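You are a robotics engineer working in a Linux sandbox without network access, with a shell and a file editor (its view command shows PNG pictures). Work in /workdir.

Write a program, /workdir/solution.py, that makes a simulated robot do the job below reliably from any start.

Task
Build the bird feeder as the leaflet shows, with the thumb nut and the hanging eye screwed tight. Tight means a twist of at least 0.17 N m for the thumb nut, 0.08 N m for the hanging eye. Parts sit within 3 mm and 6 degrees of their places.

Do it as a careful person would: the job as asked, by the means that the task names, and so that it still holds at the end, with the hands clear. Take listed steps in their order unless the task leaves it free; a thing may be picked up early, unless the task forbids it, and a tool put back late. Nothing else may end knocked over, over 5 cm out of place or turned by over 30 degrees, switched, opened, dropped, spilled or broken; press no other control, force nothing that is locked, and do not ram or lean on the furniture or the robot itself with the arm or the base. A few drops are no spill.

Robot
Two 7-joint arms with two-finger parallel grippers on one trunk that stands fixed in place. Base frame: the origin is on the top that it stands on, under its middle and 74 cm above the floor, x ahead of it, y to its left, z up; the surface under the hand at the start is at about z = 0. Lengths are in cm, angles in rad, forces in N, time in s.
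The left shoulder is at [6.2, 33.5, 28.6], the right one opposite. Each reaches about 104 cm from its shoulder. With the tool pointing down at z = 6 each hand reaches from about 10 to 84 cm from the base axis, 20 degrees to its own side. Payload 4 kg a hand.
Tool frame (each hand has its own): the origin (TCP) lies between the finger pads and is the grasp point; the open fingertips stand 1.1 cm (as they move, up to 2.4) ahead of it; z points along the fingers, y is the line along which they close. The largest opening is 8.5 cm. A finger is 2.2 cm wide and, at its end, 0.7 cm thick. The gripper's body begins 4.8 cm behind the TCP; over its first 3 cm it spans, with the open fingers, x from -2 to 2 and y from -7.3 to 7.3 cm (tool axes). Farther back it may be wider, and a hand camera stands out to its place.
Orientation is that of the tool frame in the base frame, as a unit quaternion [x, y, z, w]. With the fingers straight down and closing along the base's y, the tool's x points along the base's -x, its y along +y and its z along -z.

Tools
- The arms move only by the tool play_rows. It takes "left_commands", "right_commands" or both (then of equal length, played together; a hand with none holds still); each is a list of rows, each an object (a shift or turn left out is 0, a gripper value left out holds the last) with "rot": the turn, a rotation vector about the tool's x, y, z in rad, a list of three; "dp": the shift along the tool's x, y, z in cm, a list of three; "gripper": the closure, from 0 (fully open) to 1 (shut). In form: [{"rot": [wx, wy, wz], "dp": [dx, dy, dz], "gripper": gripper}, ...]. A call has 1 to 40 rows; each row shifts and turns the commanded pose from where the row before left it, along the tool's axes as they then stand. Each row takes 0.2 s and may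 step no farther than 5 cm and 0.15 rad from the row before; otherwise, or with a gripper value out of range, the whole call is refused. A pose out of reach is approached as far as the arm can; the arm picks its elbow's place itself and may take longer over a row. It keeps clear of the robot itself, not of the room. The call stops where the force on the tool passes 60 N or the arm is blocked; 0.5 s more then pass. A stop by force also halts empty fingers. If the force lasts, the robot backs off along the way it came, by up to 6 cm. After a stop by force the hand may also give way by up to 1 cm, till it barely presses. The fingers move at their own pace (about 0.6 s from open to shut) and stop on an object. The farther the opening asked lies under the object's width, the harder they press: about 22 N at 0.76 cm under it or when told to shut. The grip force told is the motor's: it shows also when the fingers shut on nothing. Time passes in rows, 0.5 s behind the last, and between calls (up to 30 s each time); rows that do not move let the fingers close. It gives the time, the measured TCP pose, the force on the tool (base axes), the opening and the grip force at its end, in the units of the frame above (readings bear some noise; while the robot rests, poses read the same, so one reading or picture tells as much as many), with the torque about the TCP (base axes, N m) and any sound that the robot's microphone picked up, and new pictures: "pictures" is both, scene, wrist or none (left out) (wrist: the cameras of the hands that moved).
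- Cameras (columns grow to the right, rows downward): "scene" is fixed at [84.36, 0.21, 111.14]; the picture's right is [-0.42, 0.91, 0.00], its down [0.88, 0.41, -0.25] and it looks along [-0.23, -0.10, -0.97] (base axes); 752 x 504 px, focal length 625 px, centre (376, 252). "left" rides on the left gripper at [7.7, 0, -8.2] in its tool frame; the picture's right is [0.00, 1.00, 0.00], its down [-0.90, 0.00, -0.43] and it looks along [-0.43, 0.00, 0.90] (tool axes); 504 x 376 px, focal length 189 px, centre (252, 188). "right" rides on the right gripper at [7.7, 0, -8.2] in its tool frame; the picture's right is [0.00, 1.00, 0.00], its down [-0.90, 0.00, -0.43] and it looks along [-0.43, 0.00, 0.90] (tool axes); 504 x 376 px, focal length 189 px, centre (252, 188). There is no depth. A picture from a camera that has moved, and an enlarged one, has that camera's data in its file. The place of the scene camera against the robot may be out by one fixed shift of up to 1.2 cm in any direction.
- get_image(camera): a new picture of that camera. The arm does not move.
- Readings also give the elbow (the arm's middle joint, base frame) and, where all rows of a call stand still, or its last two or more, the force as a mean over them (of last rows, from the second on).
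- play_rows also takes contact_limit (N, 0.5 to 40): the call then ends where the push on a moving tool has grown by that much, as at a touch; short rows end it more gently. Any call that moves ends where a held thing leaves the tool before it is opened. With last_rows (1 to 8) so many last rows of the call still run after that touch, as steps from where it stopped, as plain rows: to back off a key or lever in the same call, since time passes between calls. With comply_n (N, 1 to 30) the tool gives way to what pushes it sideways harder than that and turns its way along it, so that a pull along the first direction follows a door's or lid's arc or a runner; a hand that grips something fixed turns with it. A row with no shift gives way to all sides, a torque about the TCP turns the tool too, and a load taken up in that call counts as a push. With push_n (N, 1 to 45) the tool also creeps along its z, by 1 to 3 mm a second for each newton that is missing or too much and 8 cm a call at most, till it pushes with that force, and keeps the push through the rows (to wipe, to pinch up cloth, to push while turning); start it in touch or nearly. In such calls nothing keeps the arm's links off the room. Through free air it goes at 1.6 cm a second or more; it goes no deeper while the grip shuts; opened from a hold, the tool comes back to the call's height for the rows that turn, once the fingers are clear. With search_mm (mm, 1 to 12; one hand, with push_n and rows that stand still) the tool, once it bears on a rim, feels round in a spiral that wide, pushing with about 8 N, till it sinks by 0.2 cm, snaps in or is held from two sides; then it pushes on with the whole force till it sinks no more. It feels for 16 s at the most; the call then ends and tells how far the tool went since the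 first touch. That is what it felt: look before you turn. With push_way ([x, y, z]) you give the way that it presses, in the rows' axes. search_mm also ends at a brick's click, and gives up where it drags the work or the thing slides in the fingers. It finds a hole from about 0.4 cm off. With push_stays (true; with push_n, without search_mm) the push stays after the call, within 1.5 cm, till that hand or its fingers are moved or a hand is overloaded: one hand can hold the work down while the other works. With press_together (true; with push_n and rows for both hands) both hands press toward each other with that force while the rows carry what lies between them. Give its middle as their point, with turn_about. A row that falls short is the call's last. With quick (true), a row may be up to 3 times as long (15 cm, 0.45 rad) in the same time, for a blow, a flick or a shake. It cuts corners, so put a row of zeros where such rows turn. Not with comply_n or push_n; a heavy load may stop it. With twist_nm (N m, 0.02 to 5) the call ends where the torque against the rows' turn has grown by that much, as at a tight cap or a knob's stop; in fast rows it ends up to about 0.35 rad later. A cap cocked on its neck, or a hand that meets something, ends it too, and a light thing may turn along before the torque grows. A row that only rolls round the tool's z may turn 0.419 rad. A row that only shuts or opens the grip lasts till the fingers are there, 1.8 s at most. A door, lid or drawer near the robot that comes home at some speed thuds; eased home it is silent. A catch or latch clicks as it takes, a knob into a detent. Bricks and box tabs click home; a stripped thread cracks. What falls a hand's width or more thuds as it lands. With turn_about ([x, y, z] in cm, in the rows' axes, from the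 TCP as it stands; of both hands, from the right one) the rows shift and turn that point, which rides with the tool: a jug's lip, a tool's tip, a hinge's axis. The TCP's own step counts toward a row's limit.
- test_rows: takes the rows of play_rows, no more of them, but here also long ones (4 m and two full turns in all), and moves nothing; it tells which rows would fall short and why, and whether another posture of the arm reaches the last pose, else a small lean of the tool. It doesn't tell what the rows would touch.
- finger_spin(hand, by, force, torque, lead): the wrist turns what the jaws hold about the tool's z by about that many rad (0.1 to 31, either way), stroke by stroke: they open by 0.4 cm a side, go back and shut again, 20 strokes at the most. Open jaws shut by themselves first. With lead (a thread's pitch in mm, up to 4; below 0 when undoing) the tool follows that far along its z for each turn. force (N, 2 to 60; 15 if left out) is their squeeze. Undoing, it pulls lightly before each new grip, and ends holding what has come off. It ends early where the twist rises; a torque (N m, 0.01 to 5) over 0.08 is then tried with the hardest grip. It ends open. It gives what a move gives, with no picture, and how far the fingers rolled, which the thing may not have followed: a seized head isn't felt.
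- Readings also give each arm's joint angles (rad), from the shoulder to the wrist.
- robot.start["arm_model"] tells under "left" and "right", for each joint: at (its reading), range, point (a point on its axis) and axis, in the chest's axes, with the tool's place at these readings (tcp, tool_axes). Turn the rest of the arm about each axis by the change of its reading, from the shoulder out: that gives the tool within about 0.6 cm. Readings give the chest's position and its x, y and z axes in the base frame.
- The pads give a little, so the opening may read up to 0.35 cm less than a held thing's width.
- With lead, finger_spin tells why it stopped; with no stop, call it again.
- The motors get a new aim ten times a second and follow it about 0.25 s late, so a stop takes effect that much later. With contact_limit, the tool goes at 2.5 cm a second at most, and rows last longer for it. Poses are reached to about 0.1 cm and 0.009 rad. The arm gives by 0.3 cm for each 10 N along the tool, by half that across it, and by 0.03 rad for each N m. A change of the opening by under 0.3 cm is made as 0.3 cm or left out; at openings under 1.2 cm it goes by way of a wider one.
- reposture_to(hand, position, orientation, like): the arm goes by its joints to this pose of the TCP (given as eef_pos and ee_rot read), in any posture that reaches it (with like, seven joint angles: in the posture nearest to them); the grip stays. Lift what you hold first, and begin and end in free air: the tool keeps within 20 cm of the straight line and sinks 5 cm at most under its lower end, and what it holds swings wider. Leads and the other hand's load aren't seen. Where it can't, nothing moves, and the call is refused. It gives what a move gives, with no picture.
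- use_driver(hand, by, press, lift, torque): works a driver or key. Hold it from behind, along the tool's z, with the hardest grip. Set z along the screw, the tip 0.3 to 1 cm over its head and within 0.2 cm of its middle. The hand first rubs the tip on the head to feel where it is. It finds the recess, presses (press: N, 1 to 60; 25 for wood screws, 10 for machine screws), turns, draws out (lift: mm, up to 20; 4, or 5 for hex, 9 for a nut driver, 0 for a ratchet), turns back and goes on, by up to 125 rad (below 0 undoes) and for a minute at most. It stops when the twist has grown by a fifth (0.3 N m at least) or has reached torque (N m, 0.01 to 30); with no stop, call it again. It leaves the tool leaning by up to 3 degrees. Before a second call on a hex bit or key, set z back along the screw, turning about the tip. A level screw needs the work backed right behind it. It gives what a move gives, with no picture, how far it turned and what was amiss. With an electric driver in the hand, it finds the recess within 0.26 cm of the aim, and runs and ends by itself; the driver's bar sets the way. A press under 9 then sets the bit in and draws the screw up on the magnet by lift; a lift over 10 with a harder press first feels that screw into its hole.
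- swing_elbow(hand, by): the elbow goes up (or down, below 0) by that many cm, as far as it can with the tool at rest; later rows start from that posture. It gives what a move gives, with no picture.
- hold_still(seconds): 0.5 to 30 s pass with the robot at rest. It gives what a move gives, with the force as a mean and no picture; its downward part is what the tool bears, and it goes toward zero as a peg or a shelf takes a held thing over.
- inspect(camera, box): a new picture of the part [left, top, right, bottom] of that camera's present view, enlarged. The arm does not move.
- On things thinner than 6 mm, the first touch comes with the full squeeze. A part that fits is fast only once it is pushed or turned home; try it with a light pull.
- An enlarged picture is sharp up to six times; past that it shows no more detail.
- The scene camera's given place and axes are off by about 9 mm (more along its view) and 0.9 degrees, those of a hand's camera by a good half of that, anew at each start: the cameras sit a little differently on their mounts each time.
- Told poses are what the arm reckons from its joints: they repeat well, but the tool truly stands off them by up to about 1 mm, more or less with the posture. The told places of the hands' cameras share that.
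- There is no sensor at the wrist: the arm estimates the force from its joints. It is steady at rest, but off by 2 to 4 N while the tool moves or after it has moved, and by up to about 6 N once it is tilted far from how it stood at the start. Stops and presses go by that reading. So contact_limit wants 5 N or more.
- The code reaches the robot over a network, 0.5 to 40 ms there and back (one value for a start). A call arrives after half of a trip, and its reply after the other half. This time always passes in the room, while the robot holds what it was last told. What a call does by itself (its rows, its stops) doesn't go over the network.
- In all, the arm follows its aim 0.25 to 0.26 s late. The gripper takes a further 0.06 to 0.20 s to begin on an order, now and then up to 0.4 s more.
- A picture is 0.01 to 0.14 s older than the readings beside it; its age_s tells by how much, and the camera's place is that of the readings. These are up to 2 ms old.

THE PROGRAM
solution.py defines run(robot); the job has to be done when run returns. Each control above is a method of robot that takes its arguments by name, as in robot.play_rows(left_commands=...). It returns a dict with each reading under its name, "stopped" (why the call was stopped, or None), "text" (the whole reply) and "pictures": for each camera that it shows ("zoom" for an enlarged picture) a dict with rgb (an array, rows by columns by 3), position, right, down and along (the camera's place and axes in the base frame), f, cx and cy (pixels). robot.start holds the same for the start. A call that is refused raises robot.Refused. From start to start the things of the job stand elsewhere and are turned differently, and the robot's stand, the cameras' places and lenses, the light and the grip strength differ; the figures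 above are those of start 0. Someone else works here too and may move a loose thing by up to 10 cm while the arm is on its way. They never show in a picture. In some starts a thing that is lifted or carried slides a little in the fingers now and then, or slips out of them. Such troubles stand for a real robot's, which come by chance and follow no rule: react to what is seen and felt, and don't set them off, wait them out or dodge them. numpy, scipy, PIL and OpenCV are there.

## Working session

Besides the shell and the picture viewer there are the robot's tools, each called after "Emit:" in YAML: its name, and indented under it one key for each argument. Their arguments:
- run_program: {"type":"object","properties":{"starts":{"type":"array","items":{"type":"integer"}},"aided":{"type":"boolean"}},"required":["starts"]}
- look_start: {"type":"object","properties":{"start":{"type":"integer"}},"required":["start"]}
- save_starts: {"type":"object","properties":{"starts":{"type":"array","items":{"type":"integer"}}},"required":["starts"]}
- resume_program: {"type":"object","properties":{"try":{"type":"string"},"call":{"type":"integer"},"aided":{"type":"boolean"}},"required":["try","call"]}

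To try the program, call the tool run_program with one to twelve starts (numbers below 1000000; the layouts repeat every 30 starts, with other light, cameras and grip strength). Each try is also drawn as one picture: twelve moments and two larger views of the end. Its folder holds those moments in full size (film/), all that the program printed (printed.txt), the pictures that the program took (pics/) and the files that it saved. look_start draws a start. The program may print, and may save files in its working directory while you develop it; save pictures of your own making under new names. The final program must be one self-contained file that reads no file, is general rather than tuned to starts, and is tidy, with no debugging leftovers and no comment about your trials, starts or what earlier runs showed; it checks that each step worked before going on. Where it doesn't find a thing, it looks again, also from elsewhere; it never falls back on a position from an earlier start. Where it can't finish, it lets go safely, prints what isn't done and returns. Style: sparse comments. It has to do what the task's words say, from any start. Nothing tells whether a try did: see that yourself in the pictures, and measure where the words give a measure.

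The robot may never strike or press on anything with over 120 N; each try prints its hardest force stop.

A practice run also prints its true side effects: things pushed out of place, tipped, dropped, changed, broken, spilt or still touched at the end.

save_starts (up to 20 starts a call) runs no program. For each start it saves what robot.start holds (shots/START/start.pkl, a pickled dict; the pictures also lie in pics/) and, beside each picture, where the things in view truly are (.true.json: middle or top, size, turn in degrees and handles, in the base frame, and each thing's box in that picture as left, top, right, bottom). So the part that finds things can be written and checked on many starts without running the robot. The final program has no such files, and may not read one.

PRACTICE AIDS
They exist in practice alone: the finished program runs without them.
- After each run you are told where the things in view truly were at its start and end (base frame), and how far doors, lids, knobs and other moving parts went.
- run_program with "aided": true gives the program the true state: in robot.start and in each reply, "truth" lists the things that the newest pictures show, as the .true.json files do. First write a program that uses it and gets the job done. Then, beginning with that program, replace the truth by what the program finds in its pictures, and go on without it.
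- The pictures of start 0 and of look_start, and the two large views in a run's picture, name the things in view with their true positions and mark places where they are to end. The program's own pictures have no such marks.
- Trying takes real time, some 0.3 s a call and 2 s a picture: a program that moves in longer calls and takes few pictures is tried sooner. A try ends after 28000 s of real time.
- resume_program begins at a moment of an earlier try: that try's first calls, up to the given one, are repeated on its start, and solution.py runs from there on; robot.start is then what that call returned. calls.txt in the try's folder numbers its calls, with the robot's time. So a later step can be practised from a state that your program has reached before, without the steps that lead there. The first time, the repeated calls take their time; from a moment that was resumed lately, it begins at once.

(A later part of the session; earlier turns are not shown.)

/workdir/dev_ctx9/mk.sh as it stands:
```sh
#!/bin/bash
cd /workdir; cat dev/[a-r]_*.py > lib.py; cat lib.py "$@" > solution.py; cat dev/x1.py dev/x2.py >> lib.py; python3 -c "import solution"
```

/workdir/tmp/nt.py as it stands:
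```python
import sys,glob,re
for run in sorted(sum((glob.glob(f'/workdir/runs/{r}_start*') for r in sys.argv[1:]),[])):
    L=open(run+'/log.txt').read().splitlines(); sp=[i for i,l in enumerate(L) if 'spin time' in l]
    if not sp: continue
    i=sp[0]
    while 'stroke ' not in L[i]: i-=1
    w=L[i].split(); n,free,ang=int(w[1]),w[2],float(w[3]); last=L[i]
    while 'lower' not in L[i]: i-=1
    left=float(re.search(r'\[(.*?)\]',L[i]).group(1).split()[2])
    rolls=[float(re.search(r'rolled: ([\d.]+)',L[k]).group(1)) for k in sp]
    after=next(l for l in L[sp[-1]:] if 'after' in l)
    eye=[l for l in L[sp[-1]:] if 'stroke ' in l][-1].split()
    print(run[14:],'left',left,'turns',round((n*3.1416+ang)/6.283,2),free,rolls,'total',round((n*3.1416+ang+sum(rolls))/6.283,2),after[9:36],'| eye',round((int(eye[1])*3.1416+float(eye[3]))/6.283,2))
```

```bash
cd /workdir && cat dev/m_main.py dev/g_look.py
```

```text
# ---------------------------------------------------------------- the job

# A poor picture can also make a fit fail in its arithmetic.
TROUBLES = (Failed, ArithmeticError, ValueError, LookupError, cv2.error)


def get_ready(rig):
    """Clears the view, sets the cameras right by the base, and finds everything."""
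    for arm in rig.arms.values():
        arm.go([Pose(vec(*arm.pose.p[:2], max(HIGH, arm.pose.p[2])), arm.pose.R)], strict=False)
    for arm in rig.arms.values():
        arm.park()
    survey(rig, ("base",), ("base", "leaflet"))
    for arm in 2 * sorted(rig.arms.values(), key=lambda arm: abs(norm((rig.base.centre - arm.chain.shoulder)[:2]) - 45)):
        for thing in rig.of_kind("base") + rig.of_kind("holder") + rig.of_kind("roof"):
            if not arm.camera.calibrated:
                with contextlib.suppress(Failed):
                    use(arm)
                    arm.camera.calibrate(thing)
        if arm.camera.calibrated and not rig.scene.calibrated:
            for each in (arm, arm.other):
                each.park()
                each.park_clear_of(rig.base.pose @ DISH)
            rig.scene.calibrate(rig.base)
            for leaflet in rig.of_kind("leaflet") if rig.scene.calibrated else ():
                rig.forget(leaflet)
            rig.scene.search(rig.scene.view())
            if "leaflet" in rig.missing():
                survey(rig, (), ("leaflet",))
    if not rig.workers():
        raise Failed("neither hand gets a good look at the base")
    rig.ready = True


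def set_aside(arm):
    """Leaves the held thing on a roomy spot near by."""
    thing = arm.held
    for spot in good_spots(arm.rig, thing, arm, [arm], 12):
        visit = best_visit(visits_to_lay(arm, thing, arm.hold, arm.grip.width, places_at(thing.kind, arm.grip, spot)), 2)
        if visit:
            return lay(visit)
    raise Failed(f"there is no room to set the {thing.kind} down")


def fetch(rig, seats):
    """Takes the part that comes next, or clears the way to it."""
    kind = seats[0].kind
    started = [thing for thing in rig.of_kind(kind) if thing.fitted and kind in SCREWED]
    if started:
        visits = list(filter(None, (visit_to_take(arm, started[0], GRIPS[kind][0]) for arm in rig.workers())))
        if not visits:
            raise Failed(f"the {kind} cannot be reached")
        if screw_on(min(visits, key=lambda visit: visit.cost), seats[0]):
            seats.clear()
        return
    visit = Planner(rig, seats).choose([thing for thing in rig.loose() if thing.kind == kind])
    LOG('TAKE', visit.thing.kind, visit.arm.name, visit.thing.centre.round(), visit.aside, rig.caution, rig.state['time'])
    take(visit)
    if visit.aside and visit.arm.held:
        set_aside(visit.arm)


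def deliver(arm, seats):
    """Brings the held part to its seat, or else to where it can be taken better; with ample room if there is any."""
    def to_seat():
        return arm.grip.final and arm.setbacks < 2 and visit_to_seat(arm, arm.held, arm.hold, arm.grip.width, seats)

    def to_table():
        return Planner(arm.rig, seats).relay(arm, arm.held, arm.hold, arm.grip)

    plans = (to_seat, to_table) if arm.held.kind == seats[0].kind else ()
    for plan, ample in itertools.product(plans, (arm.rig.supposing, contextlib.nullcontext)):
        with ample():
            visit = plan()
        if visit and visit.seat:
            seat_part(visit)
            return seats.remove(visit.seat)
        if visit:
            LOG('LAY', visit.place.p.round(), round(visit.place.tilt / DEG))
            arm.vain_grips.append(arm.grip)
            return lay(visit)
    return set_aside(arm)


def advance(rig, seats):
    """Does the next thing towards filling one of the seats."""
    arm = next((arm for arm in rig.arms.values() if arm.held), None)
    if "base" in rig.missing():
        survey(rig, ("base",))
    if arm and arm.held:
        deliver(arm, seats)
        return
    search_seats(rig, seats)
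    if seats:
        survey(rig, ("base", seats[0].kind))
        fetch(rig, seats)


def persist(work, done, setbacks):
    """Repeats some work till it is done, through so many setbacks."""
    for _ in range(4 * setbacks):
        if done():
            return
        try:
            work()
        except TROUBLES as trouble:
            print(f"Setback: {trouble}.")
            LOG('' if isinstance(trouble, Failed) else print('BUG', __import__('traceback').format_exc()[-900:]))
            setbacks -= 4 if isinstance(trouble, Stuck) else 1
            if setbacks <= 0:
                raise
    raise Failed("the work makes no headway")


def clear_away(rig):
    """Sets down what is held and takes the hands away."""
    for arm in sorted(rig.arms.values(), key=lambda arm: arm is not rig.active):
        with contextlib.suppress(*TROUBLES):
            persist(lambda: set_aside(arm), lambda: arm.held is None, 3)
        with contextlib.suppress(*TROUBLES):
            if arm.held:
                arm.go([arm.pose.shifted(-arm.pose.p[2] * UP)], step=0.5, strict=False, contact_limit=7)
                let_go(arm, min(arm.gap + 2, OPEN))
        with contextlib.suppress(*TROUBLES):
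            arm.park()


def run(robot):
    rig, steps = Rig(robot), [list(seats) for seats in STEPS]
    try:
        persist(lambda: get_ready(rig), lambda: rig.ready, 5)
        for seats in steps:
            persist(lambda: advance(rig, seats), lambda: not seats, 8 + 2 * len(seats))
        print("The feeder is built.")
    except TROUBLES as trouble:
        print(f"Stopped: {trouble}. Not done:", ", ".join(seat.kind for seats in steps for seat in seats))
    clear_away(rig)
# ---------------------------------------------------------------- looking

def zoom_box(view, points, margin):
    """The part of a picture that holds the points."""
    pixels = np.clip(view.project(points), 0, view.size)
    pad = margin * view.scale(points.mean(0))
    low, high = pixels.min(0) - pad, pixels.max(0) + pad
    half = view.size * np.clip(((high - low) / view.size).max(), 1 / 6, 1) / 2
    middle = np.clip((low + high) / 2, half, view.size - half)
    return [int(round(v)) for v in (*(middle - half), *(middle + half))]


def table_colour(view):
    """The commonest pale colour in front of the robot."""
    points = view.on_level(np.dstack(np.meshgrid(*(np.arange(0, n, 3) for n in view.size))), 0)
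    near = (np.abs(points[..., 0] - 45) < 35) & (np.abs(points[..., 1]) < 60) & ~view.covered([], 0)[::3, ::3]
    colours = view.smooth[::3, ::3][near if near.sum() > 500 else ...].reshape(-1, 3) + 4
    hues = np.log(colours[:, [0, 2]] / colours[:, 1:2])
    pale = (colours[:, 1] > 0.8 * np.percentile(colours[:, 1], 85)) & (colours.max(1) < 256) & (np.abs(hues) < 0.4).all(1)
    colours, hues = colours[pale], hues[pale]
    if len(colours) < 50:
        return view.white
    counts = np.histogram2d(*hues.T, bins=80, range=[(-0.4, 0.4)] * 2)[0]
    peak = (np.array(np.unravel_index(cv2.GaussianBlur(counts, (0, 0), 1).argmax(), counts.shape)) + 0.5) / 100 - 0.4
    return np.median(colours[np.linalg.norm(hues - peak, axis=1) < 0.025], 0) - 4


class Camera:
    """Finds things and keeps track of them."""

    def __init__(self, rig, name):
        self.rig, self.name = rig, name
        self.wide = View(rig.state["pictures"][name])
        self.error, self.white, self.calibrated = Pose(), table_colour(self.wide), False

    def picture(self, points, margin):
        if points is None:
            return self.rig.call("get_image", camera=self.name)["pictures"][self.name]
        return self.rig.call("inspect", camera=self.name, box=zoom_box(self.wide, points, margin))["pictures"]["zoom"]

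    def close_up(self, kind, pose, margin):
        """The nut is enlarged less, so that its knurl passes for a smooth rim."""
        return self.view(pose @ SKINS[kind], max(margin, 3.0) if kind == "nut" else margin)

    def beside(self, thing):
        """What may hide parts of a thing. A tube in the hand is looked through."""
        rig = self.rig
        clear = [thing] + [arm.held for arm in rig.arms.values() if arm.held and arm.held.kind == "tube"]
        riders = [replace(r, pose=thing.pose @ rig.lost["base"].inverse() @ r.pose) for r in rig.riders if thing.kind == "base"]
        return riders + [other for other in rig.things if other not in clear and norm(other.centre - thing.centre) < 40]

    def doubt_at(self, point):
        return 0.003 * norm(point - self.wide.frame.p) if self.calibrated else 0.025 * norm(point - self.wide.frame.p)

    def fit_standing(self, thing, doubt, views=None, sink=0.08, lean=None):
        """Fits a thing that rests on a level surface."""
        views = views or [self.close_up(thing.kind, thing.pose, 0.4 + 2 * doubt)]
        lean = lean or (0.003 if thing.level else 0.03)
        spin = 1e-4 if thing.kind in ROUND and thing.level else min(0.25, 0.01 + doubt / BOUNDS[thing.kind][1] / 1.5)
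        return fit_shape(views, thing.kind, thing.pose, [doubt, doubt, sink, lean, lean, spin], others=self.beside(thing))

    def guesses(self, view, kind, point, reach):
        """How a thing, or one that looks much like it, may lie round a point: scores and things, the best first."""
        found = []
        for kind in ("cone", "nut") if TINT_OF[kind] == "yellow" else (kind,):
            for score, pose in Matcher(view, kind, point, reach, alike(self.rig.things, kind)).best(rests(kind)):
                found.append((score - 0.05 * (pose.tilt > 0.1 and kind != "eye"), Thing(kind, pose)))
        return sorted(found, key=lambda entry: -entry[0])

    def refine(self, view, thing):
        """Puts a guessed pose right; tells how well the thing's edges show."""
        loose = {} if self.calibrated else {"sink": 1.0, "lean": 0.015}
        centre = thing.centre
        if thing.kind == "base":
            thing.pose = self.fit_standing(thing, 0.3, [view], **loose).pose
            thing.pose = best_turn(view, thing)
        fit = self.fit_standing(thing, 0.25, [view], **loose)
        skin = fit.pose @ SKINS[thing.kind]
        if not thing.level and fit.support < 0.8 and any(other.distance(skin, 1).min() < 0.5 for other in self.beside(thing)):
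            leaning = self.fit_standing(thing, 0.3, [view], 0.3, 0.2)
            fit = leaning if leaning.support > fit.support + 0.1 else fit
        if thing.level:
            middle = fit.pose @ BOUNDS[thing.kind][0]
            fit.pose = fit.pose.shifted(view.on_level(view.project(middle), centre[2]) - middle)
            up = rot_x(PI * (thing.pose.tilt > 1))
            R = rot_z(0 if thing.kind in ROUND else fit.pose.yaw) @ up
            fit.pose = Pose(fit.pose @ BOUNDS[thing.kind][0] - R @ BOUNDS[thing.kind][0], R)
        thing.pose, thing.doubt = fit.pose if thing.level else standing(thing, fit.pose), self.doubt_at(thing.centre)
        return fit.support * (fit.count > 40)

    def confirm(self, guess):
        """Looks closely at a guess; gives the thing that is there, if any."""
        view, best = self.close_up(guess.kind, guess.pose, 2.5), (1.15, None)
        guesses = self.guesses(view, guess.kind, guess.centre, 1.5)
        for score, rough in guesses[:5]:
            if score < max(0.3, guesses[0][0] - 0.15) or best[0] > score + 0.88:
                break
            for floor in self.rig.floors(rough) if score > 0.4 or rough.level else ():
                there = view.on_level(view.project(rough.centre), rough.centre[2] + floor)
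                thing = Thing(rough.kind, rough.pose.shifted(there - rough.centre))
                support = self.refine(view, thing)
                LOG('confirm', self.name, thing.kind, round(score, 2), round(support, 2), thing.pose.p.round(1), round(thing.pose.tilt / DEG), self.rig.plausible(thing))
                if support < 0.4:
                    break
                merit, thing = (score + support, thing) if self.rig.plausible(thing) else (score + support - 0.15, None)
                if support > 0.6 and merit > best[0]:
                    best = merit, thing
        return best[1]

    def find(self, view, kind, spots, least):
        """Tries spots, the likeliest first; tells whether anything was found."""
        guesses = [self.guesses(view, kind, point, reach)[0] for point, reach in spots]
        count = len(self.rig.things)
        LOG('spots', kind, [(round(s, 2), *g.centre[:2].round()) for s, g in guesses if s > 0.3])
        guesses = [(score, guess) for score, guess in guesses if score > least and on_table(view, guess, self.rig.things)]
        for _, guess in sorted(guesses, key=lambda entry: -entry[0])[:6]:
            thing = kind in self.rig.missing() and self.confirm(guess)
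            if thing and thing.kind in self.rig.missing():
                self.rig.add(thing)
        return len(self.rig.things) > count

    def search(self, view, kinds=tuple(COUNTS)):
        """Adds the missing things that a view shows."""
        rig = self.rig
        for kind in kinds:
            tried = []
            while kind in rig.missing() and kind != "leaflet":
                spots = [spot for spot in blobs(view, kind, rig.things) if all(norm(spot[0] - old) > 0.7 for old in tried)]
                tried += [point for point, _ in spots]
                if not self.find(view, kind, spots, 0.42):
                    break
            if kind == "leaflet" and kind in rig.missing():
                pose, score = find_leaflet(view, rig.things)
                LOG('leaflet', round(score, 2))
                if score > 0.36:
                    rig.add(Thing(kind, pose, 0.5 + self.doubt_at(pose.p)))
        for kind in set(kinds) & set(rig.missing()) - set(FIXTURES):
            points = np.array([holder.pose @ vec(0, y, 3) for holder in rig.of_kind("holder") for y in HOLDER_SOCKETS]).reshape(-1, 3)
            points = points[view.shows(points, 5)]
            self.find(view, kind, [(point, 3.5) for point in points[view.unhidden(points, [])]], 0.27)

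    def review(self, view, things):
        """Forgets those things that a view shows to be gone, and puts the others right."""
        for thing in things:
            points = (thing.pose @ SKINS[thing.kind])[::5]
            if np.mean(view.shows(points, 5) & view.unhidden(points, [t for t in self.beside(thing) if not t.fitted])) < 0.7:
                continue
            doubt = max(0.2, thing.doubt, self.doubt_at(thing.centre))
            fit = self.fit_standing(thing, doubt, [view])
            if fit.support < 0.55:
                fit = self.fit_standing(thing, doubt)
            in_sight = fit.count > (120 if thing.kind == "base" else 25)
            if in_sight and (fit.support < 0.42 or norm(fit.pose.p - thing.pose.p) > 0.3 + 2 * doubt):
                LOG('gone', self.name, thing.kind, round(fit.support, 2), np.round(fit.pose.p - thing.pose.p, 2))
                self.rig.forget(thing)
            elif fit.support > 0.6 and self.doubt_at(thing.centre) < thing.doubt:
                self.rig.move(thing, standing(thing, fit.pose), self.doubt_at(thing.centre))


class SceneCamera(Camera):
    def __init__(self, rig):
        super().__init__(rig, "scene")

    def view(self, points=None, margin=0.4):
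        """A new picture, enlarged round the points if there are any."""
        balls = [ball for arm in self.rig.arms.values() for ball in arm.screen(True)]
        return View(self.picture(points, margin), self.error, self.white, None, balls)

    def calibrate(self, base):
        """Finds where the camera stands, if it shows the base, whose place the hands have measured."""
        self.white = table_colour(self.view())
        view = self.close_up("base", base.pose, 6.0)
        seen = Matcher(view, "base", base.centre, 6.0, []).best([base.pose])[0][1]
        views = [self.close_up("base", seen, 1.5), self.view(seen @ DISH, 1.5)]
        for doubt in (1.0, 0.3):
            fit = fit_shape(views, "base", seen, doubt * vec(0.5, 0.5, 1.0, 0.015, 0.015, 0.03))
            seen = fit.pose
        LOG('scene', round(fit.support, 2), fit.count, np.round(seen.p - base.pose.p, 2))
        if fit.support > 0.5 and fit.count > 200:
            self.wide.frame = base.pose @ seen.inverse() @ self.wide.told
            self.error, self.calibrated = self.wide.told.inverse() @ self.wide.frame, True


class HandCamera(Camera):
    def __init__(self, arm):
        super().__init__(arm.rig, arm.name)
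        self.arm, self.mount = arm, arm.pose.inverse() @ self.wide.told

    def view(self, points=None, margin=0.4):
        """A new picture, enlarged round the points if there are any."""
        arm = self.arm
        self.wide.frame = arm.pose @ self.mount @ self.error
        picture = self.picture(points, margin)
        pads, rest = hand_solids(arm.gap)
        if arm.held:
            arm.held.pose = arm.pose @ arm.hold
        return View(picture, self.error, self.white, (arm.pose, pads + rest[:7]), arm.screen(False) + arm.other.screen(True))

    def fit_held(self, view=None):
        """Fits the thing between the fingers, as near as may be to where it sat before."""
        arm, others, tips = self.arm, self.beside(self.arm.held), vec(0, 0, 1.2)
        view = view or self.close_up(arm.held.kind, arm.pose @ arm.hold, 0.9)

        def fit(doubt):
            spread = doubt * vec(0.25, 0.06, 0.25, 0.015, 0.08, 0.02)
            return fit_shape([view], arm.held.kind, arm.pose @ arm.hold, spread, arm.pose.R, others, arm.pose @ tips, doubt > 0.5)

        best, pivot, sight = fit(0.1), arm.hold.local(tips), unit(arm.pose @ tips - view.frame.p)
        for doubt in (1.0, 2.5):
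            loose = fit(doubt) if best.support < 0.92 else best
            if loose.support > best.support + 0.05 + 0.2 * min(abs((loose.pose @ pivot - best.pose @ pivot) @ sight), 0.5):
                best = loose
        if arm.held.kind == "ring":
            best.pose = best.pose @ port_turn(view, Thing("ring", best.pose))
        return best

    def calibrate(self, thing):
        """Finds how the camera sits on its mount, from views of one thing all round."""
        arm = self.arm
        top = max((thing.pose @ SKINS[thing.kind])[:, 2].max(), 8)
        sightings, seen = [], Thing(thing.kind, thing.pose)

        def look(doubt):
            views = [self.view(seen.pose @ SKINS[seen.kind], 2.5 * doubt)]
            if seen.kind == "base":
                views.insert(0, self.view(seen.pose @ DISH, 2.5 * doubt))
            return views[0], fit_shape(views, seen.kind, seen.pose, [doubt, doubt, 0.5, 0.012, 0.012, 0.05], others=self.beside(thing))

        def sight():
            if not sightings:
                fit = look(0.7 + thing.doubt)[1]
                seen.pose = fit.pose if fit.support > 0.45 else seen.pose
            view, fit = look(0.7)
            if fit.support < 0.45:
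                return
            sightings.append((view.told, view.frame, fit))
            self.error, seen.pose, _ = lens_error_from(sightings, seen.pose) if len(sightings) > 1 else (self.error, fit.pose, 0)

        inward = unit((arm.chain.shoulder - thing.centre) * vec(1, 1, 0))
        spots = [vec(*thing.centre[:2], top + rise) + nearer * inward for rise, nearer in ((5, 0), (10, 0), (10, 6))]
        rolls = ([Leg(Pose(spot, tool_axes(arm.pose.yaw + start + way * k)), arm.gap) for k in (0, 2, 4)]
                 for spot in spots for start in (0, 0.8, -0.8, 1.6, -1.6, 2.4, -2.4, PI) for way in (1, -1))
        roll = next((legs for legs in rolls if len(arm.postures_for(legs)[0]) and arm.way_clear(legs[0].pose, legs)), None)
        if not roll:
            raise Blocked(f"the {arm.name} hand cannot look down on the {thing.kind}")
        arm.travel(roll)
        self.white = table_colour(self.view())
        for leg in roll:
            arm.go([leg.pose])
            sight()
        for back in (0, 1.2, 2.4):
            yaw = roll[2].pose.yaw - back * np.sign(wrap(roll[1].pose.yaw - roll[0].pose.yaw))
            leg = Leg(Pose(roll[0].pose.p + (2 * UP if top > 10 else -3 * UP) + 2 * heading(yaw), tool_axes(yaw, 30 * DEG)), arm.gap)
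            if len(sightings) < 5 and arm.can_follow(arm.q, arm.pose, [leg])[0][0] and arm.way_clear(arm.pose, [leg]):
                arm.go([leg.pose])
                sight()
        groups = (group for n in (5, 4, 3) for group in itertools.combinations(sightings, n))
        results = (lens_error_from(group, seen.pose) for group in groups)
        self.error, seen.pose, misfit = next((result for result in results if result[2] < 1.0), (Pose(), None, None))
        if misfit is None:
            raise Failed(f"the views of the {thing.kind} do not agree")
        self.rig.move(thing, standing(thing, seen.pose))
        self.calibrated = True
        LOG('cal', self.name, thing.kind, len(sightings), round(misfit, 2), np.round(self.error.p, 2), show(thing.pose), self.rig.state['time'])


def standing(thing, pose):
    """A fitted pose made plain: level at the thing's height if it stands, in its rest if it lies on the table."""
    if thing.level:
        return Pose(vec(*pose.p[:2], thing.pose.p[2]), rot_z(0 if thing.kind in ROUND else pose.yaw - thing.pose.yaw) @ thing.pose.R)
    if pose.tilt < 0.3:
        return pose
    roll = bearing(pose.R.T @ np.cross(UP, pose.R[:, 2]))
    pose = pose @ Pose(R=rot_z(roll if thing.kind in ROUND else PI * round(roll / PI)))
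    centre = pose @ BOUNDS[thing.kind][0]
    lying = (resting(thing.kind, tilt, pose.yaw).shifted(centre * vec(1, 1, 0)) for tilt in RESTS[thing.kind])
    return next((rest for rest in lying if rest.apart(pose, 2) < 0.35), pose)


def levelled(kind, pose):
    """The same for a pose that was found without a guess."""
    thing = Thing(kind, pose)
    if thing.level:
        over = pose.tilt > 1 and kind not in ("ring", "tube")
        upright = resting(kind, 180 * over, pose.yaw * (kind not in ROUND))
        shift = thing.centre - upright @ BOUNDS[kind][0]
        return upright.shifted(shift * vec(1, 1, abs(shift[2]) > 0.3))
    return standing(thing, pose)


def port_turn(view, ring):
    """The turn of a ring that puts its brass ports where the picture shows them."""
    angles, rim = np.arange(0, 360, 2) * DEG, np.arange(12) * PI / 6

    def brass(radius):
        around = angles[:, None] + radius / 2.95 * np.cos(rim)
        points = ring.pose @ np.stack([2.97 * np.cos(around), 2.97 * np.sin(around), 1.6 + radius * np.sin(rim) + 0 * around], -1)
        facing = ((points - ring.centre) * unit(view.frame.p - points)).sum(-1) > 0.8
        r, g, b = np.moveaxis(view.sample(view.smooth, view.project(points)), -1, 0)
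        return (np.clip((r - b) / (r + g + b + 20) * 5 - 0.2, 0, 1) * (r > 0.95 * g) * facing * view.shows(points)).mean(1)

    score = np.maximum(brass(0.5) - 1.5 * brass(0.85), 0).reshape(4, -1).sum(0)
    mean = np.sum(score ** 4 * np.exp(4j * angles[:45]))
    LOG('port', round(np.angle(mean) / 4 / DEG, 1), round(score.max(), 2))
    return Pose(R=rot_z(np.angle(mean) / 4 if score.max() > 0.3 else 0))
```

```bash
cd /workdir && cat dev/e_move.py
```

```text
# ---------------------------------------------------------------- moving

OPEN = 8.5
HIGH = 40.0
ROW_STEP, ROW_SWING = 4.5, 0.14
LEVERS = vec(80, 80, 60, 60, 30, 35, 12)


class Blocked(Failed):
    """The arm did not get where it was sent."""


@dataclass
class Leg:
    """A straight piece of a way: where it ends, the opening, the room to keep and what may be touched."""
    pose: Pose
    gap: float = OPEN
    room: float = 1.5
    load: np.ndarray = None
    spare: tuple = ()
    table: float = 0.4


class Arm:
    def __init__(self, rig, name):
        self.rig, self.name = rig, name
        self.chain = Chain(rig.state["arm_model"][name], np.array(rig.state["chest position"]))
        self.berths = [angle if name == "left" else -angle for angle in (1.1, 1.4, 0.8, 1.75, 0.5, 0.2)]
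        self.aim, self.parked = self.pose, None
        self.held, self.hold, self.grip, self.setbacks, self.vain_grips = None, None, None, 0, []
        self.camera = HandCamera(self)

    @property
    def other(self):
        return self.rig.arms["right" if self.name == "left" else "left"]

    def reading(self, key):
        return self.rig.state[f"{self.name}_{key}"]

    @property
    def pose(self):
        return Pose(self.reading("eef_pos"), Rotation.from_quat(self.reading("ee_rot")).as_matrix())

    @property
    def q(self):
        return np.array([self.reading("joint angles")])

    @property
    def gap(self):
        return self.reading("finger_gap")

    @property
    def load(self):
        return None if self.held is None else self.hold @ SKINS[self.held.kind]

    def leg(self, pose, room):
        return Leg(pose, self.gap, room, self.load)

    def balls(self, q):
        """Centres and radii of balls that cover the links, from the elbow to the wrist first."""
        points, _, tcp, R = self.chain.forward(q)
        shoulder, elbow, wrist, flange = (points[:, j] for j in (1, 3, 5, 6))
        centres = [elbow + t * (wrist - elbow) for t in np.linspace(0, 1, 7)] + [(wrist + flange) / 2]
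        centres += [shoulder + t * (elbow - shoulder) for t in np.linspace(0.3, 0.85, 5)]
        centres += [flange, tcp - 7 * R[:, :, 2], tcp]
        return np.stack(centres, 1), vec(8, 6, 5, 5, 5, 7, 8, 6, 6, 6, 6, 6, 7, 9.5, 10, 5)

    def obstacles(self, whole):
        """Balls to keep out of: round the column and the shoulder, or round the whole arm."""
        balls = [(vec(*self.chain.shoulder[:2], z), 5.7) for z in np.arange(0, 24, 2.5)]
        balls += [(self.chain.shoulder, 10.0), (self.chain.shoulder + 6 * UP, 9.0)]
        if whole:
            centres, radii = self.balls(self.q)
            balls += zip(centres[0], radii + 2)
        return balls

    def screen(self, whole):
        """Balls behind which the arm hides things."""
        return [(centre, 0.7 * radius + 1.2) for centre, radius in self.obstacles(whole)]

    def tool_clear(self, poses, leg):
        """Whether the hand and its load keep their room at these poses."""
        skin = hand_skin(math.ceil(min(leg.gap, OPEN) * 10 - 0.3) / 10)
        hand = np.vstack([pose @ skin for pose in poses])
        if hand[:, 2].min() < leg.table:
            return False
        points = hand if leg.load is None else np.vstack([hand] + [pose @ leg.load for pose in poses])
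        low, high = points.min(0), points.max(0)
        for thing in self.rig.things:
            room = leg.room + self.rig.caution * thing.doubt
            if thing is self.held or thing in leg.spare:
                continue
            if norm(thing.centre - np.clip(thing.centre, low, high)) < BOUNDS[thing.kind][1] + room:
                if thing.distance(points, room + 0.01).min() < room:
                    return False
        for centre, radius in self.other.obstacles(not self.rig.planning) + self.obstacles(False):
            room = radius + 0.5 * self.rig.planning * self.rig.caution
            if norm(centre - np.clip(centre, low, high)) < room and np.linalg.norm(points - centre, axis=1).min() < room:
                return False
        return True

    def links_clear(self, track):
        """For each track of joint angles, whether the links stay clear. One that is too near already may come no nearer."""
        centres, radii = self.balls(np.vstack([self.q, track.reshape(-1, 7)]))
        rig, points = self.rig, centres[:, :13].reshape(-1, 3)
        others, sizes = map(np.array, zip(*self.other.obstacles(not rig.planning)))
        lowest = np.tile([20 + 3 * rig.planning] + [1.5 + rig.planning] * 12, len(centres))
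        rooms = [points[:, 2] - lowest, (np.linalg.norm(points[:, None] - others, axis=2) - sizes).min(1)]
        rooms += [thing.distance(points, 14) - rig.caution * (0.3 + rig.planning + thing.doubt) for thing in rig.things]
        rooms = np.reshape(rooms, (len(rooms), -1, 13)) - radii[:13]
        good = rooms[:, 1:] > (0 if rig.planning else np.minimum(rooms[:, :1] - 0.15, 0))
        return good.all((0, 2)).reshape(len(track), -1).all(1)

    def way_clear(self, start, legs):
        for leg in legs:
            if not self.tool_clear(start.steps_to(leg.pose, max(1.0, 1.5 * leg.room), 0.15), leg):
                return False
            start = leg.pose
        return True

    def can_follow(self, q, start, legs):
        """The postures among q from which the arm can go the way, and the joints on it."""
        poses = []
        for leg in legs:
            poses += start.steps_to(leg.pose, ROW_STEP, ROW_SWING)
            start = leg.pose
        track, good = self.chain.follow(q, poses)
        if good.any():
            good[good] = self.links_clear(track[good])
        return good, track

    def postures_for(self, legs):
        """The postures at the first leg's end from which the other legs can be gone, each with a cost."""
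        q, swivels = self.chain.postures(legs[0].pose)
        if not len(q):
            return q, swivels
        good, track = self.can_follow(q, legs[0].pose, legs)
        return q[good], (np.abs(swivels) + self.strain(track))[good]

    def strain(self, track):
        """How near tracks come to a joint's end or to a stretched or twisted wrist."""
        tight = np.maximum(0, 0.35 - np.abs(track[:, :, 5]).min(1)) + np.maximum(0, 0.35 - self.chain.room(track).min(1))
        return 4 * tight + 1.5 * np.maximum(0, np.abs(track[:, :, 4]).max(1) - 1.8)

    def overhead(self, pose, height):
        """A pose at that height above the given one, drawn in to what the arm reaches."""
        p = vec(*pose.p[:2], max(height, pose.p[2]))
        line = p - self.chain.wrist * pose.R[:, 2] - self.chain.shoulder
        if p[2] - pose.p[2] > 0.1:
            span = norm(line[:2])
            wanted = np.clip(span, 0.9 * max(line[2], 30) - 4, math.sqrt(max(68 ** 2 - line[2] ** 2, 1)))
            p[:2] += line[:2] / span * (wanted - span)
        return Pose(p, pose.R)

    def arc(self, a, b, roll):
        """Poses from a to b round the shoulder, with that roll about the vertical."""
        u, v = a.p - self.chain.shoulder, b.p - self.chain.shoulder
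        sweep, rest = wrap(bearing(v) - bearing(u)), rotvec_of(a.R.T @ rot_z(-roll) @ b.R)
        for t in np.linspace(0, 1, 2 + int(max(abs(sweep) / 0.35, abs(roll) / 1.5)))[1:]:
            out = ((1 - t) * norm(u[:2]) + t * norm(v[:2])) * heading(bearing(u) + t * sweep)
            yield Pose(self.chain.shoulder + out + ((1 - t) * u[2] + t * v[2]) * UP, rot_z(t * roll) @ a.R @ turn(t * rest))

    def crossings(self, start, goal, height):
        """Ways that go up to a height, across with any roll, and down."""
        a, b = self.overhead(start, height), self.overhead(goal, height)
        for roll in sorted(wrap(b.yaw - a.yaw) + vec(0, -2 * PI, 2 * PI), key=abs):
            if abs(roll) < 7.5:
                yield [self.leg(a, 0.5)] + [self.leg(pose, 2.5) for pose in self.arc(a, b, roll)] + [self.leg(goal, 0.5)]

    def lift(self, pose, q):
        """For each posture, the highest pose over the given one that it reaches with ease, and the joints there."""
        poses, raised = [pose] * len(q), q.copy()
        for height in (h for h in (16, 22, 31, HIGH) if h > pose.p[2]):
            for top in (pose.shifted((height - pose.p[2]) * UP), self.overhead(pose, height)):
                good, track = self.can_follow(q, pose, [self.leg(top, 0.3)])
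                good &= self.chain.room(track[:, -1]) > 0.25
                if good.any() and self.way_clear(pose, [self.leg(top, 0.3)]):
                    poses, raised[good] = [top if g else old for g, old in zip(good, poses)], track[good, -1]
        return poses, raised

    def route(self, goals):
        """Joint angles that lead, on straight lines, to one of the given postures; grown from both ends."""
        ends = self.chain.forward(np.vstack([self.q, goals]))[2]

        def free(a, b):
            line = np.linspace(a, b, 2 + int(np.abs(b - a) @ LEVERS / 3))
            for track in np.array_split(line, 1 + len(line) // 8):
                _, _, tcp, R = self.chain.forward(track)
                room = min(3.0, 0.2 + 0.2 * np.linalg.norm(tcp[:, None] - ends, axis=2).min())
                leg = Leg(None, self.gap, room, self.load, table=room)
                if not self.links_clear(track[None])[0] or not self.tool_clear(list(map(Pose, tcp, R)), leg):
                    return False
            return True

        def grow(tree, towards, most):
            way = min(tree, key=lambda way: np.abs(way[-1] - towards) @ LEVERS)
            q = way[-1] + (towards - way[-1]) * min(1, most / max(np.abs(towards - way[-1]) @ LEVERS, 1e-6))
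            if free(way[-1], q):
                tree.append(way + [q])
                return tree[-1]
            return None

        way = next(([self.q[0], q] for q in goals if free(self.q[0], q)), None)
        trees, span = ([[self.q[0]]], [[q] for q in goals]), np.vstack([self.q, goals])
        low, high = np.maximum(span.min(0) - 0.9, self.chain.low + 0.25), np.minimum(span.max(0) + 0.9, self.chain.high - 0.25)
        for k in range(0 if way else 600):
            one = grow(trees[k % 2], self.rig.random.uniform(low, high), self.rig.random.uniform(10, 80))
            other = one and grow(trees[1 - k % 2], one[-1], math.inf)
            if other:
                way = (one + other[-2::-1])[::-1 if k % 2 else 1]
                break
        while way and len(way) > 1:
            way = way[next((k for k in range(len(way) - 1, 1, -1) if free(way[0], way[k])), 1):]
            yield way[0]

    def hop(self, q):
        """Goes by the joints in short hops, so that the robot keeps to the straight line between them."""
        line = list(np.linspace(self.q[0], q, 2 + int(np.max(np.abs(q - self.q[0]) * np.minimum(LEVERS, 50)) / 25))[1:])
        while line:
            p, R = (value[0] for value in self.chain.forward(line[0][None])[2:])
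            try:
                self.command("reposture_to", hand=self.name, position=p.tolist(),
                             orientation=Rotation.from_matrix(R).as_quat().tolist(), like=line[0].tolist())
            except Blocked:
                if np.abs(line[0] - self.q[0]).max() < 0.15:
                    return False
                line.insert(0, (self.q[0] + line[0]) / 2)
                continue
            self.aim = self.pose
            LOG('hop', round(np.abs(self.q[0] - line[0]).max(), 2), round(norm(self.pose.p - p), 2), self.rig.state['time'])
            if np.abs(self.q[0] - line.pop(0)).max() > 0.3:
                return False
        return True

    def try_way(self, way, legs, strain=math.inf):
        """Goes a way if it is free and ends in a posture from which the legs can be gone."""
        good, track = self.can_follow(self.q, self.pose, way)
        if good[0]:
            good, track = self.can_follow(track[:, -1], legs[0].pose, legs)
        if not good[0] or self.strain(track)[0] > strain or not self.way_clear(self.pose, way):
            return False
        return self.accepts(way + legs[1:]) and self.go([leg.pose for leg in way])

    def back_off(self):
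        """Rises till the hand and its load are free of everything."""
        for _ in range(12):
            if self.pose.p[2] > HIGH or self.tool_clear([self.pose], replace(self.leg(None, 0.4), table=1.0)):
                break
            self.go([self.pose.shifted(2.5 * UP)], step=1.0, contact_limit=12)

    def travel(self, legs):
        """Goes to the first leg's end, in a posture from which the other legs can be gone."""
        self.back_off()
        start, goal = self.pose, legs[0].pose
        postures, costs = self.postures_for(legs)
        if not len(postures):
            raise Blocked("no posture reaches the place")
        if norm(goal.p - start.p) < 15 and self.try_way([self.leg(goal, min(legs[0].room, 0.8))], legs):
            return
        for height in sorted({max(h, min(start.p[2], goal.p[2])) for h in (13, 22, 31, HIGH)}):
            if any(self.try_way(way, legs, costs.min() + 0.6) for way in self.crossings(start, goal, height)):
                return
        (raised,), _ = self.lift(start, self.q)
        if self.accepts([Leg(raised)]):
            self.go([raised], strict=False)
        tops, postures = self.lift(goal, postures)
        for _ in range(3):
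            order = np.argsort(costs + np.abs(postures - self.q) @ LEVERS / 300)[:3]
            if all(self.hop(q) for q in self.route(postures[order])) and min(map(self.pose.apart, tops)) < 3:
                if self.try_way([self.leg(goal, 0.3)], legs):
                    return
                costs[np.abs(postures - self.q).sum(1).argmin()] += 10
        raise Blocked("no free way to the place")

    def rows(self, poses, step=ROW_STEP, swing=ROW_SWING):
        """Rows go on from the commanded pose, which is kept in aim."""
        if self.aim.apart(self.pose, 25) > 0.6:
            self.aim = self.pose
        rows, last = [], self.aim
        for goal in poses:
            if rows and last.apart(goal) < 1e-3:
                continue
            for pose in last.steps_to(goal, step, swing):
                rows.append({"dp": last.local(pose.p).tolist(), "rot": rotvec_of(last.R.T @ pose.R).tolist()})
                last = pose
        return rows

    def accepts(self, legs):
        """Whether the robot itself sees no trouble on a way."""
        rows = self.rows([leg.pose for leg in legs], 30, 0.6)
        try:
            return "fall short" not in self.rig.robot.test_rows(**{f"{self.name}_commands": rows})["text"]
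        except self.rig.robot.Refused:
            return True

    def command(self, control, **arguments):
        reply = self.rig.call(control, **arguments)
        if self.held and (self.gap < min(0.25, self.grip.width - 0.4) or "left the tool" in (reply["stopped"] or "")):
            self.drop()
        return reply

    def play(self, rows, **options):
        for k in range(0, len(rows), 40):
            reply = self.command("play_rows", **{f"{self.name}_commands": rows[k:k + 40]}, **options)
            if reply["stopped"]:
                break
        return reply

    def drop(self):
        thing, self.held = self.held, None
        thing.pose, self.aim = self.pose @ self.hold, self.pose
        self.rig.forget(thing)
        raise Failed(f"the {thing.kind} slipped out of the fingers")

    def go(self, poses, step=ROW_STEP, swing=ROW_SWING, strict=True, rest=0, **options):
        rows, start, goal = self.rows(poses, step, swing), self.aim, poses[-1]
        stopped = self.play(rows + [{}] * rest, **options)["stopped"]
        self.aim = self.pose if stopped else goal
        if stopped and "row's line" in stopped and len(poses) == 1:
            self.aim = min(start.steps_to(goal, 0.02, 0.002), key=self.pose.apart)
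        if strict and (stopped or self.pose.apart(goal) > 1.0):
            raise Blocked(f"the {self.name} arm fell short by {self.pose.apart(goal):.1f} cm ({stopped})")
        return not stopped

    def go_exactly(self, goal):
        """In free air, to within the arm's finest step."""
        for _ in range(3):
            self.go([goal], rest=2)
            off, turned = self.pose.p - goal.p, rotvec_of(self.pose.R @ goal.R.T)
            if np.abs(off).max() < 0.075 and norm(turned) < 0.009:
                break
            self.aim = Pose(goal.p + off * (np.abs(off) > 0.05), self.pose.R if norm(turned) >= 0.009 else goal.R)

    def set_gap(self, gap):
        return self.play([{"gripper": float(np.clip(1 - gap / 8.53, 0, 1))}])

    def park(self):
        """Takes the arm off to its side; tells whether it moved."""
        if self.parked is not None and norm(self.pose.p - self.parked) < 3:
            return False
        for angle, more in itertools.product(self.berths, (0, 0.8, -0.8)):
            place = vec(*self.chain.shoulder[:2], HIGH + 2) + 36 * heading(angle)
            yaw = self.pose.yaw + angle - bearing(self.pose.p - self.chain.shoulder)
            with contextlib.suppress(Blocked):
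                self.travel([self.leg(Pose(place, tool_axes(yaw + more)), 2.5)])
                self.parked = place
                break
        return True

    def park_clear_of(self, points):
        """Parks, now and from now on, where the arm hides the least of some points from the scene camera."""
        eye, berths, shown = self.rig.scene.wide.frame.p, self.berths, {}
        points = points[past_balls(points, eye, self.screen(False))]
        for angle in berths + [None] if len(points) else ():
            angle = max(shown, key=shown.get) if angle is None else angle
            if angle != self.berths[0]:
                self.berths, self.parked = sorted(berths, key=lambda other: other != angle), None
            self.park()
            shown[angle] = past_balls(points, eye, self.screen(True)).mean()
            if shown[angle] > 0.8:
                return


class Rig:
    """The robot and what is known of the table."""

    def __init__(self, robot):
        self.robot, self.state = robot, dict(robot.start)
        self.things = [Thing("trunk", Pose())]
        self.ground, self.riders, self.barred, self.refuted, self.lost, self.hidden = [], [], [], [], {}, set()
        self.ready, self.planning, self.caution, self.active, self.random = False, False, 1.0, None, np.random.default_rng(0)
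        self.arms = {name: Arm(self, name) for name in HANDS}
        self.scene = SceneCamera(self)

    def call(self, control, **arguments):
        try:
            reply = getattr(self.robot, control)(**arguments)
        except self.robot.Refused as refusal:
            raise Blocked(f"{control} was refused ({refusal})") from refusal
        self.state.update(reply)
        return reply

    @contextlib.contextmanager
    def supposing(self, thing=None, pose=None):
        """Plans as if the idle arm were parked, and a thing stood at a pose."""
        planning, real = self.planning, thing and (thing.pose, thing.doubt)
        self.planning = True
        if thing:
            thing.pose, thing.doubt = pose, 0.0
        try:
            yield
        finally:
            self.planning = planning
            if thing:
                thing.pose, thing.doubt = real

    def of_kind(self, kind):
        return [thing for thing in self.things if thing.kind == kind]

    def workers(self):
        return [arm for arm in self.arms.values() if arm.camera.calibrated]

    def loose(self):
        held = [arm.held for arm in self.arms.values()]
        return [thing for thing in self.things if thing.kind in TINT_OF and not thing.fitted and thing not in held]

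    def missing(self):
        kinds = [thing.kind for thing in self.things + self.riders]
        return [kind for kind, count in COUNTS.items() if kinds.count(kind) < count]

    def floors(self, thing):
        """The heights of what a thing there may rest on."""
        near = thing.kind not in FIXTURES and any(h.distance(thing.centre[None], 7)[0] < 6 for h in self.of_kind("holder"))
        return (0.0,) + LEDGES * near

    def plausible(self, thing):
        """Whether a thing rests on something and runs into nothing."""
        points, others = thing.pose @ SKINS[thing.kind], [other for other in self.things if other is not thing]
        if any(other.distance(points, 0.1).min() < -0.35 - other.doubt or norm(other.centre - thing.centre) < 1 for other in others):
            return False
        if any(old.kind == thing.kind and norm(old.centre - thing.centre) < 1 for old in self.refuted):
            return False
        lowest = min(points[:, 2].min(), thing.pose.p[2])
        feet = points[points[:, 2] < points[:, 2].min() + 0.3]
        return abs(lowest) < 0.45 or (lowest > 0 and any(np.median(other.distance(feet, 1)) < 0.35 for other in others))

    def add(self, thing):
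        self.things.append(thing)
        if thing.kind != "leaflet":
            self.ground.append(thing.centre[:2])
        if thing.kind == "base" and "base" in self.lost:
            old, self.things = self.lost["base"], self.things + self.riders
            pose = Pose(thing.pose.p, rot_z(old.yaw + wrap(thing.pose.yaw - old.yaw, PI / 2)))
            thing.pose, self.riders = old, []
            self.move(thing, pose, thing.doubt)

    def move(self, thing, pose, doubt=0.0):
        """What is fitted goes with the base."""
        for rider in self.things if thing.kind == "base" else ():
            if rider.fitted:
                rider.pose = pose @ thing.pose.inverse() @ rider.pose
        thing.pose, thing.doubt = pose, doubt

    def forget(self, thing):
        self.lost[thing.kind] = thing.pose
        if thing.kind == "base":
            self.riders = [other for other in self.things if other.fitted]
        self.things = [other for other in self.things if other is not thing and other not in self.riders]

    def refute(self, thing):
        """Forgets a thing that has proved not to lie as it seemed; one picture will not put it there again."""
        self.refuted.append(thing)
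        self.forget(thing)

    @property
    def base(self):
        return self.of_kind("base")[0]
```

```bash
cd /workdir && bash dev/mk.sh dev/x1.py dev/x2.py dev/t_all.py && cat dev/x1.py dev/t_all.py && python3 tmp/ry.py 039; python3 tmp/nt.py 039
```

```text
import pickle, time, json
NAMES={'feeder base':'base','perch':'perch','seed cone':'cone','port ring':'ring','seed tube':'tube','feeder roof':'roof','thumb nut':'nut','hanging eye':'eye','leaflet':'leaflet','perch holder':'holder'}
def from_truth(T):
    out=[]
    for t in T:
        k=NAMES[t['name']]; R=rot_z(t['yaw']*DEG)
        if t['tilt']: R=R@rot_x(t['tilt']*DEG)
        out.append(Thing(k,Pose(np.array(t['centre'])-R@vec(0,0,t['size'][2]/2),R)))
        if not t['tilt']: out[-1].pose.p[2]=t['foot_top_z'][0]
    return out
def overlay(view,things,others=(),gamma=.7,col=(0,0,255)):
    im=(255*(view.rgb[:,:,::-1]/255.)**gamma).astype(np.uint8).copy()
    for t in things:
        P,W,O=seen_edges(view,t,[o for o in others if o is not t],500)
        for u,o in zip(view.project(t.pose@P),O):
            x,y=np.rint(u).astype(int); im[y,x]=col if o else (255,0,255)
    return im
def fingers(gap):
    p,r=hand_solids(gap); return p+r[:7]
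def load_view(fn,which='zoom',err=None):
    d=pickle.load(open(fn,'rb')); return View(d[which],err,table_colour(View(d['full'])),(Pose(*d['pose']),fingers(d['gap'])))
def truth_of(s):
    import sys; sys.path.insert(0,'/workdir/dev'); import ext
    return from_truth(ext.things(s%30))
def show(p): return f"{np.round(p.p,3)} yaw {p.yaw/DEG:.2f} tilt {np.round(p.R[:2,2]/DEG,2)}"
def run(robot): dev_run(robot)
039_start335 {2.4: [(5, -1), (11, 0)], 9.7: [(7, 0), (11, 1)]}
039_start339 {2.4: [(5, 0)], 9.7: [(7, 0)]}
039_start340 {2.4: [(5, 0), (12, 1)], 9.7: [(7, 0), (12, 1)]}
039_start342 {2.4: [(5, 0), (5, -4), (5, 0), (11, -1)], 9.7: [(7, 0), (11, -1), (12, 0)]}
039_start343 {2.4: [(5, 1)], 9.7: [(7, 0)]}
039_start346 {2.4: [(5, -1)], 9.7: [(7, 0)]}
039_start347 {2.4: [(5, 0), (12, -1)], 9.7: [(7, 0)]}
039_start355 {2.4: [(5, 0)], 9.7: [(7, 0)]}
039_start359 {2.4: [], 9.7: []}
039_start389 {2.4: [(5, 0)], 9.7: [(7, 0), (11, 1)]}
039_start335 left 0.58 turns 0.61 False [12.601, 12.601, 9.006, 0.035] total 6.06 0.84 [-0.05  0.01 -0.18] 0. | eye 3.97
039_start339 left 0.55 turns 0.54 False [12.601, 12.601, 9.215, 0.035] total 6.03 0.78 [ 0.05 -0.03  0.04] 0. | eye 4.0
039_start340 left 0.6 turns 2.54 False [12.601, 9.163, 0.017] total 6.01 0.75 [0.05 0.01 0.05] 0.0 t | eye 4.0
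039_start342 left -0.02 turns 6.0 True [0.192, 0.035] total 6.04 0.64 [-0.04  0.   -0.33] 0. | eye 4.49
039_start343 left 0.58 turns 6.0 False [0.035, 0.017] total 6.01 0.85 [ 0.01 -0.03 -0.09] 0. | eye 4.0
039_start346 left 0.48 turns 3.55 False [12.601, 3.368, 0.035] total 6.1 0.77 [ 0.01  0.01 -0.21] 0. | eye 4.0
039_start347 left 0.59 turns 6.0 True [0.367, 0.035] total 6.06 0.67 [-0.03 -0.03  0.11] 0. | eye 4.01
039_start355 left 0.53 turns 0.2 False [12.601, 12.601, 11.17, 0.035] total 6.0 0.79 [ 0.04 -0.02 -0.16] 0. | eye 4.0
039_start389 left 0.65 turns 5.98 False [0.035, 0.017] total 5.99 0.76 [-0.04  0.02  0.07] 0. | eye 4.0
```

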